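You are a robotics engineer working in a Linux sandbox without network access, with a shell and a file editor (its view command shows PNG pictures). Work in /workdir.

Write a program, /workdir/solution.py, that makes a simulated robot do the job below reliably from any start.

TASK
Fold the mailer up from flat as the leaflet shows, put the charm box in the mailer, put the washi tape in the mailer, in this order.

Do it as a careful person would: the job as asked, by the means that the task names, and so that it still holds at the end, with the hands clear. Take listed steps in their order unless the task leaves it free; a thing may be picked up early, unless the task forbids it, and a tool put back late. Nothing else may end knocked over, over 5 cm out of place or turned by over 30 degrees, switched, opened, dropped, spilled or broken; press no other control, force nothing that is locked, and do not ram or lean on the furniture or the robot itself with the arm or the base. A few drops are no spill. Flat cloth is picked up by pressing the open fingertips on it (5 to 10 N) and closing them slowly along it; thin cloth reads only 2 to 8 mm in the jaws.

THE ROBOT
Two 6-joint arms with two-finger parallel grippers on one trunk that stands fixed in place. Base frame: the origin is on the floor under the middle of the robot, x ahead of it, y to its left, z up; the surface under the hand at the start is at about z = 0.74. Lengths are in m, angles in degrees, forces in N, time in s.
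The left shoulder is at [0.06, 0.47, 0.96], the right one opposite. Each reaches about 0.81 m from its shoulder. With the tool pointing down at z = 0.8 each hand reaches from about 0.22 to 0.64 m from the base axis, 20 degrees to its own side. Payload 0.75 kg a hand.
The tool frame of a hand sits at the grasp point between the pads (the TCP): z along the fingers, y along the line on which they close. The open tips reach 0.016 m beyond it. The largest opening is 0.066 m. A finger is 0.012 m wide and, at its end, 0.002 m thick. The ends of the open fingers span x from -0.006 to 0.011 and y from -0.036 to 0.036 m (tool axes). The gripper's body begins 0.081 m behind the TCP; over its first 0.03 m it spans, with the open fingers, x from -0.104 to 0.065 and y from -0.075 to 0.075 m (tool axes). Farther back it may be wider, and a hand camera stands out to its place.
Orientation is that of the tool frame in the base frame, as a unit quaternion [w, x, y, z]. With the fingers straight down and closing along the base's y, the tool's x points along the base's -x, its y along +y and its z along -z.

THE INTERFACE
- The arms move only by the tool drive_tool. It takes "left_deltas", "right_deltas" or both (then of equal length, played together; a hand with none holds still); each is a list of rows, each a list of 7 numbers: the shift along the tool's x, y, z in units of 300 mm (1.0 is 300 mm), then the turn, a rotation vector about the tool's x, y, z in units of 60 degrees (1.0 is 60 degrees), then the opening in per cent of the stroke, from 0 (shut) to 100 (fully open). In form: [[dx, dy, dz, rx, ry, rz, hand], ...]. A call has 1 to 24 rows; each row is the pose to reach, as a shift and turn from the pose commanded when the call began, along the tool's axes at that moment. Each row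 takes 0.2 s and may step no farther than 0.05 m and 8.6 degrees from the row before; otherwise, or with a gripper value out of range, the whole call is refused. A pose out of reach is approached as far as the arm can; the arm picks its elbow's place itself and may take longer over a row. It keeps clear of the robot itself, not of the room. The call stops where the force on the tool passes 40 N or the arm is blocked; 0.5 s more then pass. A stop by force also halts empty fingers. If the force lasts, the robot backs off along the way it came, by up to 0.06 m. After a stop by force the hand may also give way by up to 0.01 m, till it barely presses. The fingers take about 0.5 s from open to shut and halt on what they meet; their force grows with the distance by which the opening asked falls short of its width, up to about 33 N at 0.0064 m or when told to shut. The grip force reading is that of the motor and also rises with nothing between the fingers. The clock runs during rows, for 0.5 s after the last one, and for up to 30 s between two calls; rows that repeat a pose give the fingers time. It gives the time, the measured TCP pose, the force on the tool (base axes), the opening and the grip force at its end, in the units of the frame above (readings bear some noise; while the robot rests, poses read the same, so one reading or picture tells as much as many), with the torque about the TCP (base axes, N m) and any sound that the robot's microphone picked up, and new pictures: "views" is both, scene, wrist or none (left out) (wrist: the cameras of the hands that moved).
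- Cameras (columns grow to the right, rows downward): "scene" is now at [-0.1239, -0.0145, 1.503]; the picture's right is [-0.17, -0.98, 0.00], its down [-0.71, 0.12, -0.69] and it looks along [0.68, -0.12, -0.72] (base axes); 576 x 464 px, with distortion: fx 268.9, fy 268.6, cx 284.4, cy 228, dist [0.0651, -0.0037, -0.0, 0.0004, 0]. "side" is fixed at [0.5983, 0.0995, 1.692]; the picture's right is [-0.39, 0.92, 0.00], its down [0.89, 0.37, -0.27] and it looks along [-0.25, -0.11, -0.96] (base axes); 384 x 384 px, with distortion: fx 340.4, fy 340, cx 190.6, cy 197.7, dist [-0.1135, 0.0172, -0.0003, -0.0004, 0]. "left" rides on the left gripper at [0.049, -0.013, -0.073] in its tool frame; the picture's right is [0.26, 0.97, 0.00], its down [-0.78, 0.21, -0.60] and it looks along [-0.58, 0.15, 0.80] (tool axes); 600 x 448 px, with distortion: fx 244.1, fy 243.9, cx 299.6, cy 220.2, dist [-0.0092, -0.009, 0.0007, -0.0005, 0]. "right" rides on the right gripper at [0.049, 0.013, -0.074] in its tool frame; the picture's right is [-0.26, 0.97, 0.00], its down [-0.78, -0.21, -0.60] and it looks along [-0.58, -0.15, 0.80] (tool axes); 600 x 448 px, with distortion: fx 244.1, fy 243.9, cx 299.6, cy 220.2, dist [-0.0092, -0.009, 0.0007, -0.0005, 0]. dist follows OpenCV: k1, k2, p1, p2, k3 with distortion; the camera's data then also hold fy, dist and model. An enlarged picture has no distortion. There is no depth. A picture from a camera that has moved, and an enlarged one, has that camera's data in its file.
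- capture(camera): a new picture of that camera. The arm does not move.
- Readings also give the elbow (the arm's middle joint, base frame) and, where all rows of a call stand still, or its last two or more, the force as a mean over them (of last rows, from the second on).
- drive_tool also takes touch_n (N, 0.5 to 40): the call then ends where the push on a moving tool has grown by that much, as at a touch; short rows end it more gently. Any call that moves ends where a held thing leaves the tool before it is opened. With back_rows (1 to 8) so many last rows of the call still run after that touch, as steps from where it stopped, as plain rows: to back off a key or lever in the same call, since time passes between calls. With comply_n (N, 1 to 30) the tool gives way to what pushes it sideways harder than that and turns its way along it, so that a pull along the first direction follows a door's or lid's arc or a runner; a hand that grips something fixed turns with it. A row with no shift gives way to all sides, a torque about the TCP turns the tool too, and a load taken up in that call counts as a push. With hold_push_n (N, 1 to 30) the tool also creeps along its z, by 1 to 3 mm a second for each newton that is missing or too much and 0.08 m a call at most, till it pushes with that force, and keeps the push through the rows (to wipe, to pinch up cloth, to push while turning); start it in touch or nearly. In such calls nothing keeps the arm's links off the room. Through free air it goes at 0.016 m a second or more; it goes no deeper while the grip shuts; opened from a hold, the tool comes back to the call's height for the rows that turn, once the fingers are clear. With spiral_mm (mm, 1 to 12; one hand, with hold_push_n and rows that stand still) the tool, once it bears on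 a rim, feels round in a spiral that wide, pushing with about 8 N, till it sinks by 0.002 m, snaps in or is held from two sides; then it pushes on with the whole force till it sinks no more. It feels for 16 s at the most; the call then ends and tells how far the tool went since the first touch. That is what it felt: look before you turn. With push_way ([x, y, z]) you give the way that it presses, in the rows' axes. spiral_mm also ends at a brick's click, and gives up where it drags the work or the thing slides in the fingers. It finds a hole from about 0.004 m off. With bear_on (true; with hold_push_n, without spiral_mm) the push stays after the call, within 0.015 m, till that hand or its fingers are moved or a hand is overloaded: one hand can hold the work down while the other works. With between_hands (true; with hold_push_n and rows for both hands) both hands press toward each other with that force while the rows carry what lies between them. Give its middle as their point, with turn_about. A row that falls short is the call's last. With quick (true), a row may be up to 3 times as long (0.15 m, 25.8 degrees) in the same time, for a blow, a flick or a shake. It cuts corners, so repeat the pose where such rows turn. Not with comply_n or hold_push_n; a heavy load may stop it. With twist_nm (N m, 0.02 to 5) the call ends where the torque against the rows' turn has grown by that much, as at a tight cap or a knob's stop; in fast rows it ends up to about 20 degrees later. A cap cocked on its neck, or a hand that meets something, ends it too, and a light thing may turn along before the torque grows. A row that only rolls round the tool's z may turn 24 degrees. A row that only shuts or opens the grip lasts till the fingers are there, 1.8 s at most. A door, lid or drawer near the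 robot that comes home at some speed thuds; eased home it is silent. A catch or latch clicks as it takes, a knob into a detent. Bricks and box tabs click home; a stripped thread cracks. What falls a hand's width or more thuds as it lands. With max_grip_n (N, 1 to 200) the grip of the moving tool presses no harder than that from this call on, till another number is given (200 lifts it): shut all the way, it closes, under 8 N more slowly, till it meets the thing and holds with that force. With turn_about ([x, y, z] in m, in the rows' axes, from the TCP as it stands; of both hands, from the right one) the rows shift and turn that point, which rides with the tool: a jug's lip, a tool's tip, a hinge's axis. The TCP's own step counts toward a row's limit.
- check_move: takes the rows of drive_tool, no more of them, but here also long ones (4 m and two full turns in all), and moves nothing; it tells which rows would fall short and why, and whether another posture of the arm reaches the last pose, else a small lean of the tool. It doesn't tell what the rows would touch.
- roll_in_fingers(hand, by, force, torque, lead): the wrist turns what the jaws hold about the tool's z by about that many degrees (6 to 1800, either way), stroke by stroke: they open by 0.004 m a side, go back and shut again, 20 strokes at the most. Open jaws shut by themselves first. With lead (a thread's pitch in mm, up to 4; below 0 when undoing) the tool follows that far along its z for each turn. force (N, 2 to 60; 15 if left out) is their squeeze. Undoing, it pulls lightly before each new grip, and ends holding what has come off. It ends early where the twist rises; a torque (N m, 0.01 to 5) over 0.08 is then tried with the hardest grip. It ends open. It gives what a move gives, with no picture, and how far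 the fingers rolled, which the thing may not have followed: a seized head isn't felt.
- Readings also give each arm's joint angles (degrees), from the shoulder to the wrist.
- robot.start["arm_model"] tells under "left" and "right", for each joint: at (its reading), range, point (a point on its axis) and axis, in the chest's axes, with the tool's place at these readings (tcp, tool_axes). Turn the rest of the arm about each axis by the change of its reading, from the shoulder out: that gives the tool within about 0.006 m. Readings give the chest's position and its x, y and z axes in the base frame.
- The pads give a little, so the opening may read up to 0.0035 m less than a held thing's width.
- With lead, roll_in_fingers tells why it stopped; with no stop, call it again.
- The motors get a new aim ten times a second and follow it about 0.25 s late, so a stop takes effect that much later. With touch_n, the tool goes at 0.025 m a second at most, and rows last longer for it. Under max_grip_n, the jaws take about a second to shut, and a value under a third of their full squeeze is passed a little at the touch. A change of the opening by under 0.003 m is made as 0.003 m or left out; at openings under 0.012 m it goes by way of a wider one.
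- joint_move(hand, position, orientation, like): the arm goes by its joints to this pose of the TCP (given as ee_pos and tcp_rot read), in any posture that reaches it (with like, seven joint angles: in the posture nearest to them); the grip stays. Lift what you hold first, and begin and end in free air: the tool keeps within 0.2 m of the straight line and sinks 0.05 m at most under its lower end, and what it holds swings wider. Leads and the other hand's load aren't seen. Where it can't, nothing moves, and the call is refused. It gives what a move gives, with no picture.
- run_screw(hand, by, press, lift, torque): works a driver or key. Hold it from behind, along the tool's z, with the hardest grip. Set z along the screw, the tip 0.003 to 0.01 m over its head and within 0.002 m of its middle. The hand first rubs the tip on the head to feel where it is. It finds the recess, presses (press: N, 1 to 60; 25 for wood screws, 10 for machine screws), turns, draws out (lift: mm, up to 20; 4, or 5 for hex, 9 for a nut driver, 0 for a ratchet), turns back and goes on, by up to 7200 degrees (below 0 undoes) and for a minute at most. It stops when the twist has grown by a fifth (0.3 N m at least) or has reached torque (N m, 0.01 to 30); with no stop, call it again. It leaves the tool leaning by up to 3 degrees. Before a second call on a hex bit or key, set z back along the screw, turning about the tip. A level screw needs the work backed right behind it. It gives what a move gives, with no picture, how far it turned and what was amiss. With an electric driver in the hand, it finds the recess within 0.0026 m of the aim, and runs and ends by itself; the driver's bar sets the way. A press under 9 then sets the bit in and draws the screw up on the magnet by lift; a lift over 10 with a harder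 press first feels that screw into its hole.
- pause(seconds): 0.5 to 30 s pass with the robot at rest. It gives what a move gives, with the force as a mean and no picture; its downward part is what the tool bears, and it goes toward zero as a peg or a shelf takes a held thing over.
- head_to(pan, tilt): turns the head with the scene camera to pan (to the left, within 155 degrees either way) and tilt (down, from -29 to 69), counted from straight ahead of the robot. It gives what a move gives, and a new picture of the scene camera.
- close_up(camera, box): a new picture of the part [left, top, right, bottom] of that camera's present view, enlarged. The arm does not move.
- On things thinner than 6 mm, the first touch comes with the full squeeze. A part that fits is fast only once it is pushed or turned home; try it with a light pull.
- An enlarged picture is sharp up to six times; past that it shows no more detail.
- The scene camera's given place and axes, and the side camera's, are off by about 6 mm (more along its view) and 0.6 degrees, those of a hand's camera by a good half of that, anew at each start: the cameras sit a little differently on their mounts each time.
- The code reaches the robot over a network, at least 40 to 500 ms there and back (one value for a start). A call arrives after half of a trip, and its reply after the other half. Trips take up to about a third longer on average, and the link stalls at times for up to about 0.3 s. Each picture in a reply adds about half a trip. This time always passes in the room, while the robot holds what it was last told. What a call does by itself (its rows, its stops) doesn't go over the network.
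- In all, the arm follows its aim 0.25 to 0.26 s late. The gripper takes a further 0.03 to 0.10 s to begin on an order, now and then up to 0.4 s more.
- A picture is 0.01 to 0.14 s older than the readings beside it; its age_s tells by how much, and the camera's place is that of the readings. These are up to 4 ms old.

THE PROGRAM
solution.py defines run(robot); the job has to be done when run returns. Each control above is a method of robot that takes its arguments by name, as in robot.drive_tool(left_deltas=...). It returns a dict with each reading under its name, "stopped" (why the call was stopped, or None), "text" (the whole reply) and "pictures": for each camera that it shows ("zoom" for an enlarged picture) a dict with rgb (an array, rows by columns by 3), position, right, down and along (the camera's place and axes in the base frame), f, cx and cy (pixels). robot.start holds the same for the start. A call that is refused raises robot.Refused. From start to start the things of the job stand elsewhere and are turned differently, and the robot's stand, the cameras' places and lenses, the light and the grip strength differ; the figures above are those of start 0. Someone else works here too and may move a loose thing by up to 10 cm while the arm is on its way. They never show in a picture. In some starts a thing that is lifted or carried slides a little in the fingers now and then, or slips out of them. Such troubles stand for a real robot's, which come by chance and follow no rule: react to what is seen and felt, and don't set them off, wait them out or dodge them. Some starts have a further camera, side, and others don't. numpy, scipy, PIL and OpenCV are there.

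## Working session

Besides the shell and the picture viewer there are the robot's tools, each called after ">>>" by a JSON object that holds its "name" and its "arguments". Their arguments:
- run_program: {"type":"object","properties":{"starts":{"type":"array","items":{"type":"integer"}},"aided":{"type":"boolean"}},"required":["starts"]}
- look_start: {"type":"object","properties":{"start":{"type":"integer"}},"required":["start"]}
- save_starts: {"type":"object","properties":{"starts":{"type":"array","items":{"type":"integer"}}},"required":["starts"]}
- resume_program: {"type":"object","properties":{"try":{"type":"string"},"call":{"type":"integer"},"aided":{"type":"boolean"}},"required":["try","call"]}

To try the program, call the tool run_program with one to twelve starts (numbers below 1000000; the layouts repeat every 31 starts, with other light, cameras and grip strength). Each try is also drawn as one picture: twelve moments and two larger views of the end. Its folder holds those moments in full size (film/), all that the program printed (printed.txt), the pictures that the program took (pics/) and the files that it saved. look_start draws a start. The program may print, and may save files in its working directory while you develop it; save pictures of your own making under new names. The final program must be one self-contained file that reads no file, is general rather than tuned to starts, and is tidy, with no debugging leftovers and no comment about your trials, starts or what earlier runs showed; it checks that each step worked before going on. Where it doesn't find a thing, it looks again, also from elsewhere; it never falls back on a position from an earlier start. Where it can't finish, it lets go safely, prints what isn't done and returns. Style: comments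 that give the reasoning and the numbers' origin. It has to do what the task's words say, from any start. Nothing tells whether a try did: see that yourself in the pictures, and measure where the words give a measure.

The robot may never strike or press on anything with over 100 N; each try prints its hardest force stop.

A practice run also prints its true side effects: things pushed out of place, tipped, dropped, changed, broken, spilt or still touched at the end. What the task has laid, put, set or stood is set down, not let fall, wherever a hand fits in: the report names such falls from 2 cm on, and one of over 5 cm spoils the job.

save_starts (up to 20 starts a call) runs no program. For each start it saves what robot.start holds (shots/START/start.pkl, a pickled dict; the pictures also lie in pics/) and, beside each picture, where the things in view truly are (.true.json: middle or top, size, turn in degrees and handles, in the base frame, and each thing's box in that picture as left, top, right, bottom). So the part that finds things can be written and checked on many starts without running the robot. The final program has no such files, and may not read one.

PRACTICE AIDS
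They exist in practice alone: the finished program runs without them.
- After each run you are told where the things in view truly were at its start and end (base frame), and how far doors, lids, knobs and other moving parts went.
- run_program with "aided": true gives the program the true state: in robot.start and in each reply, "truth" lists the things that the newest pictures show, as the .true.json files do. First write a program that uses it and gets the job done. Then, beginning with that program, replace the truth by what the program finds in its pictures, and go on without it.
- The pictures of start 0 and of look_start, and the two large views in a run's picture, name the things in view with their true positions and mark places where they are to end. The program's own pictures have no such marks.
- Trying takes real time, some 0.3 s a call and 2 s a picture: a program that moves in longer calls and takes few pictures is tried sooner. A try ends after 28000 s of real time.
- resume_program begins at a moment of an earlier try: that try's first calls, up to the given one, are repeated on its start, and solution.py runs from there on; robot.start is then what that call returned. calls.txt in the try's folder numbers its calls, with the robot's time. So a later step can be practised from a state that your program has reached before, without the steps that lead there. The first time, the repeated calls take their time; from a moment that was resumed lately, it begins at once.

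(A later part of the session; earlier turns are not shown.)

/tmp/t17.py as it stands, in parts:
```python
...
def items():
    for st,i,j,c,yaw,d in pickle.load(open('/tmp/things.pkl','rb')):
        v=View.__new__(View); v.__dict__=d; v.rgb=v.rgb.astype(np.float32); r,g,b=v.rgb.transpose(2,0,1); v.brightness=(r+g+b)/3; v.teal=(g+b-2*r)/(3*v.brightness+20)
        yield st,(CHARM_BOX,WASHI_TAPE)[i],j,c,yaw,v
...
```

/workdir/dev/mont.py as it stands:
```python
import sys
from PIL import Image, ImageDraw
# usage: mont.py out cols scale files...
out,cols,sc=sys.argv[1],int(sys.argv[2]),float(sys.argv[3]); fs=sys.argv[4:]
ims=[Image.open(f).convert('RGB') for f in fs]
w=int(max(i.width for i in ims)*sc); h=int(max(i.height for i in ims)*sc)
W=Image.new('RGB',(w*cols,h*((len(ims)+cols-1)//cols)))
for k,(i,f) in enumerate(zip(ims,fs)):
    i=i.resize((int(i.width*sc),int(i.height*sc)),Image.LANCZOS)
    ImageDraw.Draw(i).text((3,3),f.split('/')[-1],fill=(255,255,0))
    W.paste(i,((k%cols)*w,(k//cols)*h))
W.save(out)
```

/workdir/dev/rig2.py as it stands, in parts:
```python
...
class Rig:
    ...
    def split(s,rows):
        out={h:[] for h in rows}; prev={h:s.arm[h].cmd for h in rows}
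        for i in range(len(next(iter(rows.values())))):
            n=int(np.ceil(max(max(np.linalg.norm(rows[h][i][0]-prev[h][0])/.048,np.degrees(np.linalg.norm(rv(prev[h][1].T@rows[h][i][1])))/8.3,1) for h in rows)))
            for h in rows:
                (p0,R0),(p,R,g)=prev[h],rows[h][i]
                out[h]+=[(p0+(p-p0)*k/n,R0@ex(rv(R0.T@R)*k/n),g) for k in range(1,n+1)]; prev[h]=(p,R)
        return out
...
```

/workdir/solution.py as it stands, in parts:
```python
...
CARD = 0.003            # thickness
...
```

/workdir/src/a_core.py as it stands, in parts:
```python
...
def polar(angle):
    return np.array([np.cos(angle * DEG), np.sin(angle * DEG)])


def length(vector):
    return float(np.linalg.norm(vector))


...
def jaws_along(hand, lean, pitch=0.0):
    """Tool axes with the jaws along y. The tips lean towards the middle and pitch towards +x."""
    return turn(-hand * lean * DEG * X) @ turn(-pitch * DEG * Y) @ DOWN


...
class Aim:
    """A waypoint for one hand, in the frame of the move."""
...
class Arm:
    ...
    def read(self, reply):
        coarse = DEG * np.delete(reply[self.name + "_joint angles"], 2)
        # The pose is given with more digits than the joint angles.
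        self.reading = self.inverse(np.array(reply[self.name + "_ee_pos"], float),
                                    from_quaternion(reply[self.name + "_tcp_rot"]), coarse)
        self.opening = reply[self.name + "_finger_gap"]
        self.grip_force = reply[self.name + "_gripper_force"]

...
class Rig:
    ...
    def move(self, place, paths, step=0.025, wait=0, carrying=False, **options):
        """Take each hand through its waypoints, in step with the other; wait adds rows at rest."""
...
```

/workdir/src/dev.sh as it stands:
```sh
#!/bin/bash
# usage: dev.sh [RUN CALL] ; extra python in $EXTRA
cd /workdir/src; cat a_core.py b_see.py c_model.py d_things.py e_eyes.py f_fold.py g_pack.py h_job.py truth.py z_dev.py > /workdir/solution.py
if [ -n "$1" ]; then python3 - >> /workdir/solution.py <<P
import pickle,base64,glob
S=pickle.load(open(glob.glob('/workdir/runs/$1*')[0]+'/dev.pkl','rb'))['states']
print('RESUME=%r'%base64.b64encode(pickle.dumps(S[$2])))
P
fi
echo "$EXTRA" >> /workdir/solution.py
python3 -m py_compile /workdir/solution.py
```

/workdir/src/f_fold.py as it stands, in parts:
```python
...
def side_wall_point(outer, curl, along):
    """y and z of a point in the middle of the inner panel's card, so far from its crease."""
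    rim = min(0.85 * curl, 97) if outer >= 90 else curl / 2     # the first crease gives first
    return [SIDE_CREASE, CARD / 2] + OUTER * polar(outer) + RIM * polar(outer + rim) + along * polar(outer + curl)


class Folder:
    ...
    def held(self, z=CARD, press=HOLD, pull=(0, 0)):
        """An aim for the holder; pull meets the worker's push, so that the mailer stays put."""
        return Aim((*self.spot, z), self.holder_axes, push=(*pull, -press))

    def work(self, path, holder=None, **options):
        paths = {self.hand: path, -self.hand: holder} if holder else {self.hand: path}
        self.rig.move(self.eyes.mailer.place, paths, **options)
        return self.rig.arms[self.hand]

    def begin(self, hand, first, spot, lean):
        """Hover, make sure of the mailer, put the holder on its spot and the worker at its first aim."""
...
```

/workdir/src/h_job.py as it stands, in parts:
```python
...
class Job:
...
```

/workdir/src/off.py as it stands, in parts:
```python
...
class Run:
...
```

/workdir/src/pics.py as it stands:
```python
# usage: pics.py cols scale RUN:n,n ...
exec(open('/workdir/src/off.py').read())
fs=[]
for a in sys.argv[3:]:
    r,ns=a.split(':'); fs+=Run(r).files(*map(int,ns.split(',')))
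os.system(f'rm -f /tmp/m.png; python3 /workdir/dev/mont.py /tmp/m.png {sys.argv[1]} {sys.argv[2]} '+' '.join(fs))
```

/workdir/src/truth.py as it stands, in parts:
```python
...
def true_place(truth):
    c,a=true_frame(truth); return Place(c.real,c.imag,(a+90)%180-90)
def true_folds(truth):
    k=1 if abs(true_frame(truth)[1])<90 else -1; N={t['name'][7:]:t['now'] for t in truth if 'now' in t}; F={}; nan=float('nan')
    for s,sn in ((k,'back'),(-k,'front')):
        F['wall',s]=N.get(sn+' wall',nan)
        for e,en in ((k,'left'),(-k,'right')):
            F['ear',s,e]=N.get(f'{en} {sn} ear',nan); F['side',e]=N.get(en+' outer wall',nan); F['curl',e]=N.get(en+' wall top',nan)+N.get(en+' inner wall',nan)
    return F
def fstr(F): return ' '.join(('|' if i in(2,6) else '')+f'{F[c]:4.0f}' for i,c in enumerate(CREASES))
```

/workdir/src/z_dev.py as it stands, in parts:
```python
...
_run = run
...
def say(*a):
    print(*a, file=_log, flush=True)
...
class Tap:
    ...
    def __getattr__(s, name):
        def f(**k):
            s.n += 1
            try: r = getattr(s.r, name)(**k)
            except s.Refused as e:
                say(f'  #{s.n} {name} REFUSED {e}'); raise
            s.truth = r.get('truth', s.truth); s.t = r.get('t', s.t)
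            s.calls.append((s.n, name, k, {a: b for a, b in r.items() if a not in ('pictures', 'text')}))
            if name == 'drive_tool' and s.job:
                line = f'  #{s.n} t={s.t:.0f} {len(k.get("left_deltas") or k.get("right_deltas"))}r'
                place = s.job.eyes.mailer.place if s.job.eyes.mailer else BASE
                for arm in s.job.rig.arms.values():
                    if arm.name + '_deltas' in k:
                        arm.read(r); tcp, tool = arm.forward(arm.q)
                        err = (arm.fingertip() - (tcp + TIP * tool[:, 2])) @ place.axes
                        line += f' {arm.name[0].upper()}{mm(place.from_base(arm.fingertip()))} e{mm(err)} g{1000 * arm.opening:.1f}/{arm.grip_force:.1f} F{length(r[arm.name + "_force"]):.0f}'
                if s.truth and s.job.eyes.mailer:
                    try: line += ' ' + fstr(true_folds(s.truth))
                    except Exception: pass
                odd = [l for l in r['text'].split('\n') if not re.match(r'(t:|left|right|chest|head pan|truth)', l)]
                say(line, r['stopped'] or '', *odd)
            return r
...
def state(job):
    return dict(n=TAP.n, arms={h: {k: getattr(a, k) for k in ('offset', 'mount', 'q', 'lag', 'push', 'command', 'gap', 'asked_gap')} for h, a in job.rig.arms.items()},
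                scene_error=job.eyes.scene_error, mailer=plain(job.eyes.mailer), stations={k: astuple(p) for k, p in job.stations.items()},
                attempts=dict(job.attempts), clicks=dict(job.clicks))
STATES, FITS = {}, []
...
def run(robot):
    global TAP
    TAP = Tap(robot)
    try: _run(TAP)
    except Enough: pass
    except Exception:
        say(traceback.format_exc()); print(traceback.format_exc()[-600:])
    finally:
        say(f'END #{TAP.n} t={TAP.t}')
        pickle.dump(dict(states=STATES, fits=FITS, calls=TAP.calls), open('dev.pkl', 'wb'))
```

View /tmp/m.png

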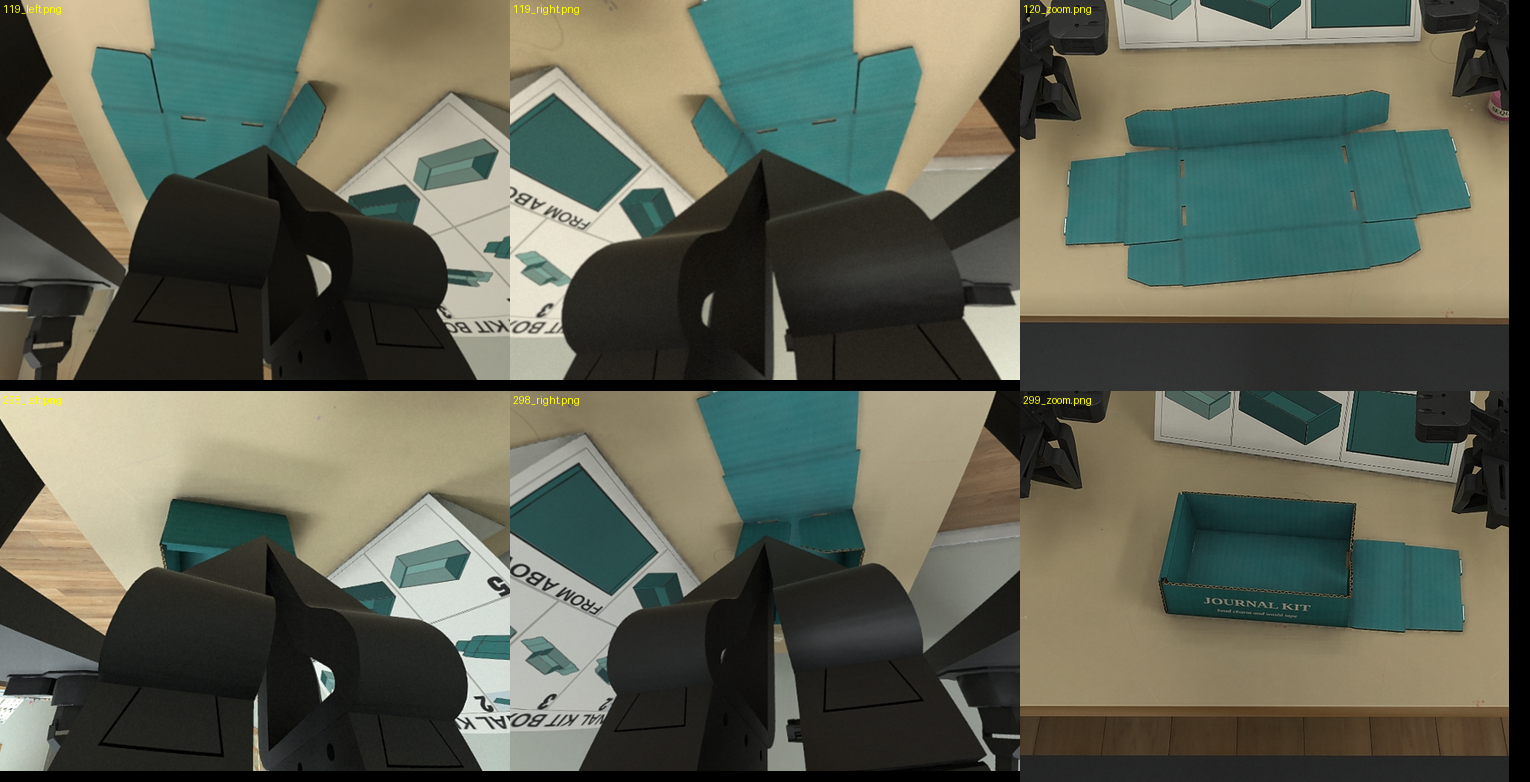

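```bash
cd /workdir; cat > src/raw.py <<'E'
# usage: raw.py RUN a b
exec(open('/workdir/src/off.py').read())
R=Run(sys.argv[1])
for n,name,k,r in R.calls:
    if int(sys.argv[2])<=n<=int(sys.argv[3]) and name=='drive_tool':
        print(n,*[f"{h[0]} F{r[h+'_force']} T{r[h+'_torque']} q{np.round(np.delete(r[h+'_joint angles'],2)).astype(int).tolist()}" for h in('left','right') if h+'_deltas' in k])
E
python3 src/raw.py 050_start2 125 137; echo; python3 src/raw.py 050_start3 113 126; echo; python3 src/raw.py 050_start0 103 107;  python3 src/raw.py 050_start0 128 132; python3 src/raw.py 050_start0 138 139; python3 src/raw.py 050_start0 145 157
python3 - <<'E'
exec(open('/workdir/src/off.py').read())
for s in (0,2,3,7):
    R=Run(f'050_start{s}'); names=[l.split() for l in open(R.dir+'/log.txt') if l[0].islower()]
    marks=[(int(re.search(r'#(\d+)',' '.join(l)).group(1)),l[0]) for l in names]; M={}
    for n,name,k,r in R.calls:
        if name=='drive_tool':
            st=[m for a,m in marks if a<n]; st=st[-1] if st else 'cal'
            for h in('left','right'):
                if h+'_force' in r: M[st,h[0]]=max(M.get((st,h[0]),0),round(length(r[h+'_force'])))
    print(s,{a+' '+b:v for (a,b),v in M.items() if v>=20})
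E
```

```text
125 l F[4.6, -2.2, -2.8] T[-0.04, -0.02, -0.11] q[26, 12, 130, 97, 31, -54] r F[-4.7, -4.0, 1.2] T[-0.04, 0.02, 0.14] q[38, 34, 86, 35, 34, 22]
127 l F[-3.6, 3.7, 8.0] T[0.13, 0.15, -0.01] q[27, 31, 130, 125, 37, -87] r F[-0.5, 0.1, 16.2] T[0.24, 0.14, -0.15] q[38, 46, 87, 49, 24, 4]
128 l F[1.9, -2.2, -0.7] T[0.0, 0.02, 0.13] q[29, 31, 128, 129, 35, -86]
129 l F[-1.2, -1.4, -3.7] T[0.05, -0.04, 0.01] q[28, 11, 129, 94, 28, -47] r F[-0.7, -1.0, -2.9] T[0.02, -0.05, -0.01] q[38, 32, 86, 32, 37, 24]
130 l F[-7.0, 3.0, -0.7] T[-0.03, -0.04, 0.08] q[24, 24, 92, 24, 53, -84] r F[5.4, 3.7, -1.5] T[0.02, 0.12, -0.07] q[32, 14, 108, 13, 38, -64]
132 l F[3.1, -1.8, -4.2] T[-0.06, -0.06, -0.03] q[26, 11, 131, 96, 31, -52] r F[-5.0, -4.9, 1.2] T[0.0, -0.03, -0.02] q[39, 34, 86, 34, 34, 22]
134 l F[-3.1, 1.6, 4.8] T[0.1, 0.06, 0.01] q[26, 31, 131, 125, 37, -87] r F[-0.9, 0.0, 17.4] T[0.26, 0.06, -0.14] q[39, 46, 87, 48, 24, 4]
135 l F[-5.0, 3.5, 3.5] T[-0.04, -0.04, -0.09] q[32, 32, 127, 130, 34, -86]
136 l F[-4.0, 4.3, 1.9] T[-0.08, -0.06, -0.02] q[33, 31, 127, 130, 33, -84]
137 l F[3.6, -0.8, 0.3] T[-0.13, -0.01, -0.09] q[27, 34, 106, 67, 46, -8]

113 l F[3.8, -1.1, -2.4] T[0.05, -0.01, -0.02] q[29, 12, 130, 97, 30, -54] r F[-3.7, -3.6, 1.5] T[-0.06, 0.04, 0.14] q[38, 35, 84, 33, 41, 20]
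115 l F[-2.4, 3.1, 5.9] T[0.12, 0.09, 0.02] q[29, 32, 129, 124, 37, -86] r F[-1.7, -1.6, 17.9] T[0.13, 0.02, -0.04] q[38, 47, 85, 45, 31, 3]
116 l F[-0.1, -0.3, -0.6] T[0.03, 0.11, 0.08] q[30, 32, 129, 127, 36, -87]
117 l F[0.0, 1.5, -2.9] T[-0.02, -0.01, -0.04] q[30, 11, 129, 94, 29, -48] r F[0.6, 0.4, -2.7] T[0.07, -0.04, 0.02] q[38, 33, 84, 30, 43, 21]
118 l F[-5.8, 1.7, -0.8] T[-0.08, 0.0, 0.07] q[27, 24, 91, 22, 52, -83] r F[4.4, 4.0, -1.6] T[0.09, -0.03, -0.07] q[31, 15, 106, 12, 44, -67]
120 l F[4.8, -2.1, -3.1] T[-0.02, 0.0, -0.04] q[28, 12, 130, 94, 31, -52] r F[-2.9, -3.0, 2.7] T[-0.03, -0.01, 0.11] q[38, 34, 85, 32, 40, 20]
122 l F[-1.9, 2.3, 3.6] T[0.09, 0.07, 0.0] q[28, 31, 130, 123, 37, -86] r F[-1.4, -1.4, 20.8] T[0.22, 0.2, 0.0] q[38, 47, 86, 45, 31, 2]
123 l F[-3.3, 3.0, 2.9] T[0.09, -0.12, -0.04] q[35, 32, 126, 128, 34, -85]
124 l F[-8.6, 11.6, 8.6] T[0.02, 0.07, -0.02] q[36, 32, 126, 129, 34, -84]
125 l F[3.4, -1.5, -0.1] T[-0.08, -0.02, -0.08] q[29, 35, 106, 65, 46, -7]
126 l F[0.0, -0.1, -3.6] T[-0.04, -0.11, 0.04] q[18, 28, 101, 53, 59, -1]

103 l F[-10.1, 6.4, 0.6] T[-0.01, -0.11, -0.07] q[32, 56, 41, 26, 79, -58] r F[-3.1, -4.2, 1.2] T[-0.05, 0.01, 0.14] q[43, 29, 94, 45, 35, 12]
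105 l F[-3.0, 1.7, 1.2] T[0.09, 0.08, 0.01] q[32, 64, 45, 28, 69, -64] r F[0.9, -0.4, 16.5] T[0.16, 0.24, -0.05] q[44, 43, 94, 60, 26, -8]
106 l F[7.1, -0.7, 23.8] T[0.15, -0.5, 0.0] q[43, 38, 93, 29, 35, -68] r F[-2.1, -1.7, 18.1] T[0.07, 0.28, 0.12] q[44, 43, 94, 61, 25, -9]
107 l F[0.3, -0.2, -3.5] T[-0.08, -0.05, -0.04] q[38, 38, 74, 22, 54, -62] r F[-0.4, -0.3, 17.8] T[0.08, 0.07, -0.02] q[44, 43, 94, 60, 26, -8]
128 l F[-10.9, 6.8, -0.8] T[0.01, -0.11, -0.06] q[32, 59, 34, 26, 83, -58] r F[-4.2, -3.9, -0.1] T[0.05, -0.11, -0.01] q[43, 29, 94, 44, 34, 14]
130 l F[-3.8, 1.9, 2.3] T[0.02, 0.02, 0.07] q[32, 67, 39, 28, 72, -63] r F[-3.7, -4.4, 19.1] T[0.11, 0.13, -0.11] q[44, 43, 95, 61, 25, -8]
131 l F[10.1, -4.6, 21.3] T[0.09, -0.48, -0.12] q[43, 39, 92, 29, 36, -70] r F[-3.9, -1.1, 19.3] T[0.14, 0.34, 0.13] q[44, 42, 95, 61, 24, -7]
132 l F[0.4, -0.1, -2.3] T[-0.06, -0.01, -0.02] q[38, 40, 72, 22, 56, -63] r F[-2.1, -0.5, 15.7] T[0.21, 0.11, -0.07] q[44, 43, 94, 60, 24, -7]
138 l F[1.1, -0.7, 2.1] T[0.06, 0.08, 0.05] q[38, 42, 82, 25, 42, -64] r F[-0.9, -1.4, 16.4] T[0.15, 0.22, -0.08] q[43, 44, 92, 59, 28, -9]
139 l F[-0.9, 2.3, 4.9] T[0.02, -0.2, 0.08] q[44, 37, 96, 29, 32, -64] r F[-1.0, -2.0, 5.2] T[-0.05, 0.11, 0.13] q[44, 44, 92, 58, 28, -9]
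145 l F[1.3, -0.8, 2.2] T[0.05, 0.03, -0.08] q[49, 22, 128, -2, 10, -28] r F[0.2, 0.3, 1.7] T[-0.02, 0.08, -0.01] q[38, 34, 103, 34, 29, -94]
146 l F[-6.1, 7.2, 17.2] T[0.3, 0.18, 0.0] q[49, 24, 128, -1, 8, -30] r F[-5.4, -6.6, 14.5] T[-0.18, 0.16, 0.05] q[37, 36, 103, 36, 28, -96]
147 l F[-5.2, 9.9, 26.9] T[0.33, 0.11, 0.04] q[49, 24, 128, -2, 8, -29] r F[-3.6, -6.7, 17.9] T[-0.17, 0.05, 0.06] q[37, 36, 102, 35, 28, -96]
148 l F[4.5, -4.4, -0.7] T[0.03, -0.03, -0.08] q[48, 25, 125, 10, 9, -45] r F[-1.0, -1.8, 2.0] T[-0.01, -0.04, -0.03] q[37, 35, 103, 34, 28, -94]
149 l F[-0.4, 0.3, -3.0] T[-0.02, -0.02, -0.07] q[48, 6, 122, 2, 33, -38] r F[0.2, 1.6, -2.7] T[-0.04, -0.07, 0.01] q[37, 21, 99, 23, 44, -81]
150 l F[3.9, -4.1, -0.6] T[0.09, 0.0, -0.04] q[45, -4, 132, 3, 32, -37] r F[5.3, 3.8, -0.9] T[0.0, -0.06, -0.06] q[32, 17, 103, 26, 47, -88]
152 l F[-1.9, 4.0, 1.2] T[0.04, 0.09, -0.05] q[48, 10, 123, 0, 26, -32] r F[-4.1, -4.4, 1.4] T[-0.06, 0.02, 0.12] q[37, 25, 100, 26, 41, -84]
154 l F[0.3, -0.4, 1.6] T[0.03, 0.03, 0.04] q[48, 23, 125, 2, 12, -35] r F[0.4, -0.6, 1.4] T[-0.04, 0.06, -0.02] q[37, 34, 102, 33, 30, -93]
155 l F[-6.8, 8.7, 21.9] T[0.32, 0.23, 0.06] q[48, 25, 125, 4, 9, -37] r F[-6.6, -7.3, 12.1] T[-0.2, 0.16, 0.03] q[37, 36, 102, 34, 29, -95]
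156 l F[-1.2, 3.3, 21.7] T[0.22, 0.12, -0.06] q[48, 25, 125, 5, 9, -38] r F[-3.9, -5.5, 19.5] T[-0.19, 0.16, 0.0] q[37, 36, 102, 35, 29, -95]
157 l F[-11.9, 4.6, 20.4] T[0.06, 0.03, 0.23] q[33, 40, 93, 25, 34, -90] r F[-0.4, -2.2, 6.0] T[-0.12, 0.08, 0.07] q[35, 35, 103, 24, 22, -67]
0 {'drag l': 29, 'drag r': 25, 'lift_ear l': 24, 'lift_ear r': 25, 'crank_wall r': 23, 'flatten_ear r': 23, 'fold_wall l': 38, 'fold_wall r': 23, 'tuck_ear l': 25, 'tuck_ear r': 23, 'lift_side_wall r': 25, 'roll_side_wall l': 38, 'roll_side_wall r': 24}
2 {'drag l': 26, 'drag r': 23, 'lift_ear l': 30, 'lift_ear r': 22, 'crank_wall r': 22, 'flatten_ear r': 22, 'fold_wall l': 28, 'fold_wall r': 23, 'tuck_ear l': 24, 'tuck_ear r': 22, 'lift_side_wall r': 26, 'roll_side_wall r': 20, 'seat_tabs l': 31}
3 {'drag l': 23, 'lift_ear l': 27, 'crank_wall r': 22, 'fold_wall l': 31, 'fold_wall r': 24, 'tuck_ear l': 23, 'tuck_ear r': 23, 'lift_side_wall r': 26, 'roll_side_wall r': 24}
7 {'drag l': 26, 'lift_ear r': 22, 'crank_wall r': 21, 'flatten_ear r': 20, 'fold_wall l': 24, 'fold_wall r': 22}
```

```bash
cd /workdir; cat > src/ri.py <<'E'
exec(open('/workdir/src/off.py').read())
R=Run(sys.argv[1])
for n,name,k,r in R.calls:
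    if int(sys.argv[2])<=n<=int(sys.argv[3]) and name=='drive_tool':
        T={t['name'][7:]:t for t in r['truth']}
        print(n,r['left_finger_gap'],r['left_gripper_force'],{k:T[k]['now'] for k in T if 'now' in T[k] and ('left' in k and 'ear' not in k)},T['']['centre'])
E
python3 src/ri.py 050_start2 247 259; python3 src/ri.py 050_start3 232 238; for r in 036 037 038 040 041 042 043 044 045 046 047 048; do echo $r $(grep -c . runs/${r}_start2/log.txt) $(grep -o "LIW=[-0-9]* LOW=[-0-9]* LWT=[-0-9]*" runs/${r}_start2/log.txt | uniq | tail -7 | sed 's/L..=//g' | tr '\n' '|'); done; grep -l "gap=8" runs/03*/log.txt
```

```text
247 0.0 22.3 {'left inner wall': 10.8, 'left wall top': 17.6, 'left outer wall': 87.9} [0.459, 0.009, 0.741]
248 0.0464 1.0 {'left inner wall': 37.8, 'left outer wall': 90.1, 'left wall top': 98.9} [0.459, 0.009, 0.741]
249 0.0464 0.3 {'left inner wall': 37.5, 'left outer wall': 90.1, 'left wall top': 98.7} [0.459, 0.009, 0.741]
250 0.0319 1.2 {'left inner wall': 52.4, 'left outer wall': 90.1, 'left wall top': 98.9} [0.46, 0.011, 0.741]
251 0.0084 19.2 {'left inner wall': 111.2, 'left outer wall': 90.0, 'left wall top': 68.8} [0.46, 0.008, 0.742]
252 0.0403 0.2 {'left wall top': 74.1, 'left inner wall': 98.1, 'left outer wall': 89.3} [0.46, 0.012, 0.741]
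253 0.0 21.4 {'left wall top': 74.1, 'left outer wall': 89.3, 'left inner wall': 98.1} [0.46, 0.012, 0.741]
255 0.0 21.0 {'left wall top': 74.1, 'left inner wall': 98.1, 'left outer wall': 89.3} [0.46, 0.012, 0.741]
257 0.0 21.3 {'left wall top': 74.1, 'left inner wall': 98.1, 'left outer wall': 89.3} [0.46, 0.012, 0.741]
258 0.0 21.4 {'left wall top': 74.6, 'left inner wall': 97.4, 'left outer wall': 89.3} [0.46, 0.012, 0.741]
259 0.0 20.6 {'left wall top': 74.4, 'left inner wall': 97.4, 'left outer wall': 89.2} [0.46, 0.012, 0.742]
232 0.0 21.8 {'left inner wall': 8.1, 'left wall top': 17.6, 'left outer wall': 90.5} [0.445, -0.002, 0.741]
233 0.0462 0.3 {'left inner wall': 35.3, 'left outer wall': 90.4, 'left wall top': 98.7} [0.445, -0.002, 0.741]
234 0.0462 0.3 {'left inner wall': 34.6, 'left outer wall': 90.5, 'left wall top': 99.0} [0.446, -0.001, 0.741]
235 0.0316 1.0 {'left inner wall': 52.0, 'left outer wall': 90.4, 'left wall top': 99.2} [0.445, -0.003, 0.741]
236 0.0184 26.3 {'left inner wall': 82.4, 'left outer wall': 89.0, 'left wall top': 84.4} [0.444, -0.004, 0.741]
237 0.0496 9.3 {'left inner wall': 99.0, 'left outer wall': 83.4, 'left wall top': 31.8} [0.453, 0.06, 0.905]
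238 0.0085 28.0 {'left outer wall': 90.2, 'left inner wall': 107.3, 'left wall top': 72.8} [0.366, 0.205, 0.864]
036 37 12 90 58|14 91 71|39 91 69|68 90 69|84 89 72|116 90 63|64 52 39|
037 252 55 90 99|61 90 99|31 50 56|39 42 71|39 43 71|38 43 71|31 44 56|
038 22 32 91 84|41 88 96|54 89 98|111 90 69|112 90 68|108 90 72|104 90 75|
040 91 111 90 69|65 52 41|72 50 45|65 49 42|66 49 42|64 49 42|64 48 41|
041 10 64 48 41|
042 21
043 20
044 22
045 25
046 26
047 19
048 285
runs/036_start2/log.txt
runs/038_start2/log.txt
```

```bash
cd /workdir; python3 src/pics.py 2 1.2 050_start2:230,231,254,262; ls start0/pics; python3 - <<'E'
from PIL import Image
import glob
im=Image.open('/workdir/runs/050_start2/pics/'+sorted(x.split('/')[-1] for x in glob.glob('/workdir/runs/050_start2/pics/*_right.png'))[5]); print(im.size)
E
```

```text
000_left.json
000_left.png
000_right.json
000_right.png
000_scene.json
000_scene.png
000_side.json
000_side.png
(600, 448)
```

```bash
cd /workdir/src; python3 - <<'E'
p='z_dev.py'; s=open(p).read()
s=s.replace("""                    try: line += ' ' + fstr(true_folds(s.truth))
""","""                    try:
                        tp = true_place(s.truth); line += ' ' + re.sub(' +', ' ', fstr(true_folds(s.truth))) + ' rim ' + '/'.join(f"{t['now']:.0f}" for t in sorted(s.truth, key=lambda t: -t.get('centre', [0, 0])[1]) if t['name'].endswith('top')) + f' @{1000 * tp.x:.0f},{1000 * tp.y:.0f},{tp.yaw:.0f}'
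""")
s=s.replace("(t:|left|right|chest|head pan|truth)","(t:|left|right|chest|head pan|truth|stops so far|stopped in)").replace("say(line, r['stopped'] or '', *odd)","say(line, (r['stopped'] or '')[:75], *odd)")
s=s.replace("    try: _run(TAP)\n","    try: experiment(Job(TAP)) if 'experiment' in globals() else _run(TAP)\n")
open(p,'w').write(s)
E
cat > exp.sh <<'E'
#!/bin/bash
# usage: exp.sh RUN CALL < experiment code
EXTRA="$(cat)" /workdir/src/dev.sh $1 $2
E
cat > ll.sh <<'E'
#!/bin/bash
cut -c1-${1:-220} $(ls -d /workdir/runs/* | tail -1)/log.txt
E
chmod +x exp.sh ll.sh
./exp.sh 050_start2 243 <<'E'
def experiment(job):
    f=job.folder; end=1; self=f
    def on(outer, curl, along, lean, gap, push=0.0):
        normal = polar(outer + curl - 90)
        y, z = side_wall_point(outer, curl, along) + CARD / 2 * normal
        return Aim((0, end * y, z), jaws_along(end, lean), gap, -end, (0, -end * push * normal[0], -push * normal[1]))
    def under(y): return Aim((0, end * y, 0.012), jaws_along(end, 35))
    def astride(gap, z=0.017, press=0): return Aim((0, end * 0.104, z), jaws_along(end, 0), gap, push=(0,0,-press), squeeze=gap<0.011)
    self.begin(end, under(0.252), (0, 0.045), 14)
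    self.work([under(0.215)] + [on(outer, 20, 0.035, 35, 0, 1.2) for outer in (20, 35, 50, 65, 80)] + [on(90, 25, 0.035, 35, 0, 1.2)], step=0.02)
    roll = [on(90, 50, 0.04, 30, 0.04, 3), on(90, 75, 0.045, 25, 0.05, 3), on(90, 100, 0.049, 18, 0.06, 1), on(90, 120, 0.05, 10, 0.054), on(90, 140, 0.05, 8, 0.046)]
    self.work(roll, step=0.012)
    self.rig.move(self.eyes.mailer.place, {-end: [self.held(press=0), self.held(0.09, 0), Aim((0, -end * 0.2, 0.13), jaws_along(-end, 20), swing=True)]}, step=0.03)
    self.work([on(90, 148, 0.05, 4, 0.04), on(90, 155, 0.05, 0, 0.032)], step=0.012)
    self.work([astride(0.01)], step=0.01, wait=3)
    STATES[TAP.n]=state(job)
    for p in (5,10,15): self.work([astride(0.01,press=p)], wait=2)
    for g in (14,10,7):
        self.work([astride(0.01,press=15)], wait=4, max_grip_n=g)
    self.work([astride(0.01)], wait=1)
    self.work([astride(0.016)], wait=1, max_grip_n=200)
    self.work([astride(0.03)], wait=1)
E
```

```text
(no output)
```

>>> {"name": "resume_program", "arguments": {"try": "050_start2", "call": 243, "aided": true}}

```text
start 2: the program ran to its end; ended at 662 s after 18 calls; force stops 1, the hardest at 40 N; side effects: none; picture: runs/051_start2/film.png
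truly, at the start (base frame, m): mailer middle [0.482, -0.019, 0.741], turned -91.0 degrees; charm box middle [0.616, 0.357, 0.753], turned 58.0 degrees; mailer inside top [0.486, -0.019, 0.743], turned -91.0 degrees; washi tape middle [0.471, -0.331, 0.75], turned 118.0 degrees; mailer right front ear middle [0.382, -0.151, 0.741], turned to 0.0 degrees (shut 90.0, open 0.0); mailer right outer wall middle [0.479, -0.159, 0.741], turned to 0.0 degrees (shut 90.0, open 0.0); mailer right wall top middle [0.478, -0.193, 0.741], turned to 0.0 degrees (shut 90.0, open 0.0); mailer front wall middle [0.384, -0.016, 0.741], turned to 0.0 degrees (shut 90.0, open 0.0); mailer right inner wall middle [0.477, -0.228, 0.741], turned to 0.0 degrees (shut 90.0, open 0.0); mailer right back ear middle [0.576, -0.156, 0.741], turned to 0.0 degrees (shut 90.0, open 0.0); sequin pot middle [0.58, -0.33, 0.759], turned -90.0 degrees; mailer left front ear middle [0.389, 0.119, 0.741], turned to 0.0 degrees (shut 90.0, open 0.0); mailer back wall middle [0.581, -0.021, 0.741], turned to 0.0 degrees (shut 90.0, open 0.0)
truly, at the end (base frame, m): mailer middle [0.459, 0.013, 0.741], turned -95.0 degrees; charm box middle [0.616, 0.357, 0.753], turned 58.0 degrees; mailer inside top [0.463, 0.012, 0.743], turned -95.0 degrees; washi tape middle [0.471, -0.331, 0.75], turned 118.0 degrees; mailer left outer wall middle [0.468, 0.121, 0.773], turned to 89.0 degrees (shut 90.0, open 0.0); mailer left inner wall middle [0.467, 0.109, 0.775], turned to 90.1 degrees (shut 90.0, open 0.0); mailer left wall top middle [0.468, 0.118, 0.805], turned to 79.1 degrees (shut 90.0, open 0.0); mailer left back ear middle [0.506, 0.114, 0.774], turned to 89.5 degrees (shut 90.0, open 0.0); mailer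 left front ear middle [0.43, 0.121, 0.773], turned to 89.5 degrees (shut 90.0, open 0.0); mailer back wall middle [0.527, 0.007, 0.773], turned to 86.5 degrees (shut 90.0, open 0.0); mailer front wall middle [0.391, 0.019, 0.773], turned to 87.0 degrees (shut 90.0, open 0.0); mailer right inner wall middle [0.44, -0.196, 0.742], turned to -0.1 degrees (shut 90.0, open 0.0); mailer right wall top middle [0.443, -0.162, 0.742], turned to 0.5 degrees (shut 90.0, open 0.0); mailer right front ear middle [0.412, -0.088, 0.773], turned to 91.8 degrees (shut 90.0, open 0.0); mailer right back ear middle [0.488, -0.094, 0.774], turned to 92.1 degrees (shut 90.0, open 0.0); mailer right outer wall middle [0.446, -0.127, 0.742], turned to 0.2 degrees (shut 90.0, open 0.0)
truly, parts that move: mailer right front ear turns from 90 (shut) to 0 (open) degrees: 0 at the start, -78.1 to 172 on the way, 91.8 at the end; mailer right outer wall turns from 90 (shut) to 0 (open) degrees: 0 at the start, -0.1 to 0.2 on the way, 0.2 at the end; mailer right wall top turns from 90 (shut) to 0 (open) degrees: 0 at the start, 0 to 0.7 on the way, 0.5 at the end; mailer front wall turns from 90 (shut) to 0 (open) degrees: 0 at the start, 0 to 161.3 on the way, 87 at the end; mailer right inner wall turns from 90 (shut) to 0 (open) degrees: 0 at the start, -0.1 to 0 on the way, -0.1 at the end; mailer right back ear turns from 90 (shut) to 0 (open) degrees: 0 at the start, -76.8 to 172 on the way, 92.1 at the end; mailer left front ear turns from 90 (shut) to 0 (open) degrees: 0 at the start, -78.1 to 172 on the way, 89.5 at the end; mailer back wall turns from 90 (shut) to 0 (open) degrees: 0 at the start, 0 to 161 on the way, 86.5 at the end
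```

```bash
/workdir/src/ll.sh
```

```text
  #245 t=629 17r L(-3 255 107) e(-3 3 -3) g0.0/23.1 F2 R(-0 -46 108) e(-0 -1 -2) g0.0/22.1 F9  86 87 | 92 92 91 92 | 17 0 15 1 rim 10/1 @459,9,-5 
 conf #246 (461.8 2.6 -6.1) wrong 0.002 cpu 0.0 err(2.8 -6.4 -0.8)
  #247 t=632 11r L(-1 256 10) e(-1 4 -2) g0.0/22.8 F6 R(0 -44 2) e(0 1 -1) g0.0/22.1 F20  86 87 | 92 92 91 92 | 17 0 15 1 rim 10/1 @459,9,-5 
  #248 t=636 14r L(0 96 102) e(0 4 -2) g0.0/22.9 F7  86 87 | 92 92 91 92 | 88 0 29 1 rim 18/1 @459,9,-5 
  #249 t=640 12r L(1 91 25) e(1 -1 2) g46.4/1.0 F8  86 87 | 92 92 91 92 | 90 0 137 1 rim 99/1 @459,9,-5 
  #250 t=643 13r R(1 -199 129) e(1 1 -1) g0.0/22.9 F5  86 87 | 91 92 90 92 | 90 -0 137 1 rim 99/1 @459,9,-5 
  #251 t=644 2r L(1 96 22) e(1 1 3) g31.9/0.8 F9  86 87 | 90 92 90 92 | 90 -0 151 0 rim 99/1 @460,11,-5 
  #252 t=646 5r L(1 102 22) e(1 -2 5) g19.8/23.7 F8  86 87 | 90 92 90 92 | 89 0 165 0 rim 88/0 @460,10,-5 
  #253 t=648 4r L(1 103 22) e(1 -1 5) g17.9/25.6 F10  86 87 | 90 92 90 92 | 89 0 168 0 rim 82/0 @460,10,-5 
  #254 t=650 4r L(1 103 22) e(1 -1 5) g17.5/24.2 F10  86 87 | 90 92 90 92 | 89 0 168 0 rim 81/0 @460,10,-5 
  #255 t=651 4r L(1 104 22) e(1 -0 5) g16.7/22.8 F16  86 87 | 90 92 90 92 | 89 0 169 0 rim 80/0 @460,10,-5 
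  #256 t=653 5r L(1 104 22) e(1 -0 5) g17.1/15.0 F15  86 87 | 90 92 90 92 | 89 0 169 0 rim 80/0 @460,10,-5 
  #257 t=655 5r L(1 104 22) e(1 -0 5) g17.1/9.6 F14  86 87 | 90 92 90 92 | 89 0 169 0 rim 80/0 @460,10,-5 
  #258 t=657 5r L(-0 104 19) e(-0 0 2) g17.9/7.3 F13  86 87 | 90 92 90 92 | 89 0 169 0 rim 80/0 @459,11,-5 
  #259 t=659 5r L(-1 105 19) e(-1 1 2) g17.9/8.0 F9  86 87 | 90 92 90 92 | 89 0 169 0 rim 79/0 @459,12,-5 
  #260 t=660 2r L(-1 105 19) e(-1 1 2) g17.9/7.4 F8  86 87 | 90 92 90 92 | 89 0 169 0 rim 79/0 @459,12,-5 
  #261 t=662 3r L(1 107 19) e(1 3 2) g30.0/0.0 F8  86 87 | 90 92 90 92 | 89 0 169 0 rim 79/0 @459,13,-5 
END #261 t=662.3
```

```bash
cd /workdir/src; tail -2 ../runs/051_start2/calls.txt; cat > x_roll.py <<'E'
def tools(job,end):
    self=job.folder; self.hand=end
    def on(outer, curl, along, lean, gap, push=0.0):
        normal = polar(outer + curl - 90)
        y, z = side_wall_point(outer, curl, along) + CARD / 2 * normal
        return Aim((0, end * y, z), jaws_along(end, lean), gap, -end, (0, -end * push * normal[0], -push * normal[1]))
    def under(y): return Aim((0, end * y, 0.012), jaws_along(end, 35))
    def astride(gap, z=0.017, press=0, lean=0, y=0.104): return Aim((0, end * y, z), jaws_along(end, lean), gap, push=(0,0,-press), squeeze=gap<0.011)
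    return self,on,under,astride
E
(cat x_roll.py; cat <<'E'
def experiment(job):
    self,on,under,astride=tools(job,1)
    for i in range(3):
        self.work([astride(0.01)], wait=3, max_grip_n=4)
        if self.work([astride(0.01)], wait=4, max_grip_n=200).opening<0.0095: break
    STATES[TAP.n]=state(job)
    for p in (10,18): self.work([astride(0.01,press=p)], wait=2)
    for g in (14,10,7,4):
        self.work([astride(0.01,press=18)], wait=4, max_grip_n=g)
    self.work([astride(0.01)], wait=1)
    self.work([astride(0.016)], wait=1, max_grip_n=200)
    self.work([astride(0.03)], wait=1)
E
) | ./exp.sh 051 252
```

```text
260 660.3 s drive_tool
261 662.3 s drive_tool
```

>>> {"name": "resume_program", "arguments": {"try": "051_start2", "call": 252, "aided": true}}

```text
start 2: the program ran to its end; ended at 668 s after 12 calls; force stops 0; side effects: none; picture: runs/052_start2/film.png
truly, at the start (base frame, m): mailer middle [0.482, -0.019, 0.741], turned -91.0 degrees; charm box middle [0.616, 0.357, 0.753], turned 58.0 degrees; mailer inside top [0.486, -0.019, 0.743], turned -91.0 degrees; washi tape middle [0.471, -0.331, 0.75], turned 118.0 degrees; mailer right front ear middle [0.382, -0.151, 0.741], turned to 0.0 degrees (shut 90.0, open 0.0); mailer right outer wall middle [0.479, -0.159, 0.741], turned to 0.0 degrees (shut 90.0, open 0.0); mailer right wall top middle [0.478, -0.193, 0.741], turned to 0.0 degrees (shut 90.0, open 0.0); mailer front wall middle [0.384, -0.016, 0.741], turned to 0.0 degrees (shut 90.0, open 0.0); mailer right inner wall middle [0.477, -0.228, 0.741], turned to 0.0 degrees (shut 90.0, open 0.0); mailer right back ear middle [0.576, -0.156, 0.741], turned to 0.0 degrees (shut 90.0, open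 0.0); sequin pot middle [0.58, -0.33, 0.759], turned -90.0 degrees; mailer left front ear middle [0.389, 0.119, 0.741], turned to 0.0 degrees (shut 90.0, open 0.0); mailer back wall middle [0.581, -0.021, 0.741], turned to 0.0 degrees (shut 90.0, open 0.0)
truly, at the end (base frame, m): mailer middle [0.458, 0.011, 0.741], turned -95.0 degrees; charm box middle [0.616, 0.357, 0.753], turned 58.0 degrees; mailer inside top [0.462, 0.011, 0.743], turned -95.0 degrees; washi tape middle [0.471, -0.331, 0.75], turned 118.0 degrees; mailer left inner wall middle [0.467, 0.112, 0.775], turned to 98.7 degrees (shut 90.0, open 0.0); mailer left outer wall middle [0.468, 0.119, 0.773], turned to 89.6 degrees (shut 90.0, open 0.0); mailer left wall top middle [0.468, 0.116, 0.805], turned to 80.6 degrees (shut 90.0, open 0.0); mailer left back ear middle [0.506, 0.112, 0.773], turned to 89.6 degrees (shut 90.0, open 0.0); mailer left front ear middle [0.43, 0.119, 0.773], turned to 89.6 degrees (shut 90.0, open 0.0); mailer back wall middle [0.526, 0.005, 0.773], turned to 87.6 degrees (shut 90.0, open 0.0); mailer front wall middle [0.39, 0.017, 0.773], turned to 87.6 degrees (shut 90.0, open 0.0); mailer right inner wall middle [0.439, -0.197, 0.742], turned to -0.1 degrees (shut 90.0, open 0.0); mailer right wall top middle [0.442, -0.163, 0.742], turned to 0.4 degrees (shut 90.0, open 0.0); mailer right back ear middle [0.486, -0.096, 0.773], turned to 91.8 degrees (shut 90.0, open 0.0); mailer right front ear middle [0.411, -0.089, 0.773], turned to 91.5 degrees (shut 90.0, open 0.0); mailer right outer wall middle [0.445, -0.128, 0.742], turned to 0.2 degrees (shut 90.0, open 0.0)
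truly, parts that move: mailer right front ear turns from 90 (shut) to 0 (open) degrees: 0 at the start, 0 to 92.1 on the way, 91.5 at the end; mailer right outer wall turns from 90 (shut) to 0 (open) degrees: 0 at the start, 0 to 0.4 on the way, 0.2 at the end; mailer right wall top turns from 90 (shut) to 0 (open) degrees: 0 at the start, 0 to 0.6 on the way, 0.4 at the end; mailer front wall turns from 90 (shut) to 0 (open) degrees: 0 at the start, 0 to 87.6 on the way, 87.6 at the end; mailer right inner wall turns from 90 (shut) to 0 (open) degrees: 0 at the start, -0.1 to 0 on the way, -0.1 at the end; mailer right back ear turns from 90 (shut) to 0 (open) degrees: 0 at the start, 0 to 92.4 on the way, 91.8 at the end; mailer left front ear turns from 90 (shut) to 0 (open) degrees: 0 at the start, 0 to 91.3 on the way, 89.6 at the end; mailer back wall turns from 90 (shut) to 0 (open) degrees: 0 at the start, 0 to 87.6 on the way, 87.6 at the end
```

```bash
/workdir/src/ll.sh
```

```text
  #254 t=650 4r L(1 105 22) e(1 1 5) g8.4/14.5 F6  86 87 | 90 92 90 92 | 90 0 180 0 rim 70/0 @460,8,-5 
  #255 t=652 5r L(1 106 22) e(1 2 5) g8.4/15.0 F6  86 87 | 90 92 90 92 | 90 0 180 0 rim 70/0 @460,8,-5 
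  #256 t=654 5r L(1 106 22) e(1 2 5) g8.7/14.9 F10  86 87 | 90 92 90 92 | 90 0 180 0 rim 71/0 @459,9,-5 
  #257 t=655 4r L(1 106 20) e(1 2 3) g8.7/15.4 F16  87 87 | 90 92 90 92 | 90 0 180 0 rim 80/0 @459,9,-5  heard: click, click
  #258 t=657 5r L(1 106 19) e(1 2 2) g8.7/15.5 F17  87 87 | 90 92 90 92 | 90 0 180 0 rim 80/0 @459,9,-5 
  #259 t=659 5r L(1 106 18) e(1 2 1) g8.7/15.6 F16  87 87 | 90 92 90 92 | 90 0 180 0 rim 80/0 @459,9,-5 
  #260 t=661 5r L(1 106 18) e(1 2 1) g8.7/15.2 F16  87 87 | 90 92 90 92 | 90 0 180 0 rim 80/0 @459,9,-5 
  #261 t=663 5r L(0 106 18) e(0 2 1) g8.7/14.7 F16  87 87 | 90 92 90 92 | 90 0 180 0 rim 80/0 @459,9,-5 
  #262 t=665 6r L(-1 108 18) e(-1 4 1) g8.7/15.3 F2  88 88 | 90 92 90 92 | 90 0 180 0 rim 80/0 @458,11,-5 
  #263 t=666 2r L(-1 108 18) e(-1 4 1) g15.6/0.0 F3  88 88 | 90 92 90 92 | 90 0 179 0 rim 81/0 @458,11,-5 
  #264 t=668 3r L(0 108 18) e(0 4 1) g29.6/0.0 F7  88 88 | 90 92 90 92 | 90 0 179 0 rim 81/0 @458,11,-5 
END #264 t=668.2
```

```bash
cd /workdir; grep -n -i "self\|itself\|clear\|short\|blocked" runs/03[3-9]*/log.txt runs/04[01]*/log.txt | cut -c1-260 | head -12; grep -n "def roll\|def latch\|def pinch\|def close" -A28 dev/s6.py | cut -c1-200 | head -70
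```

```text
(no output)
```

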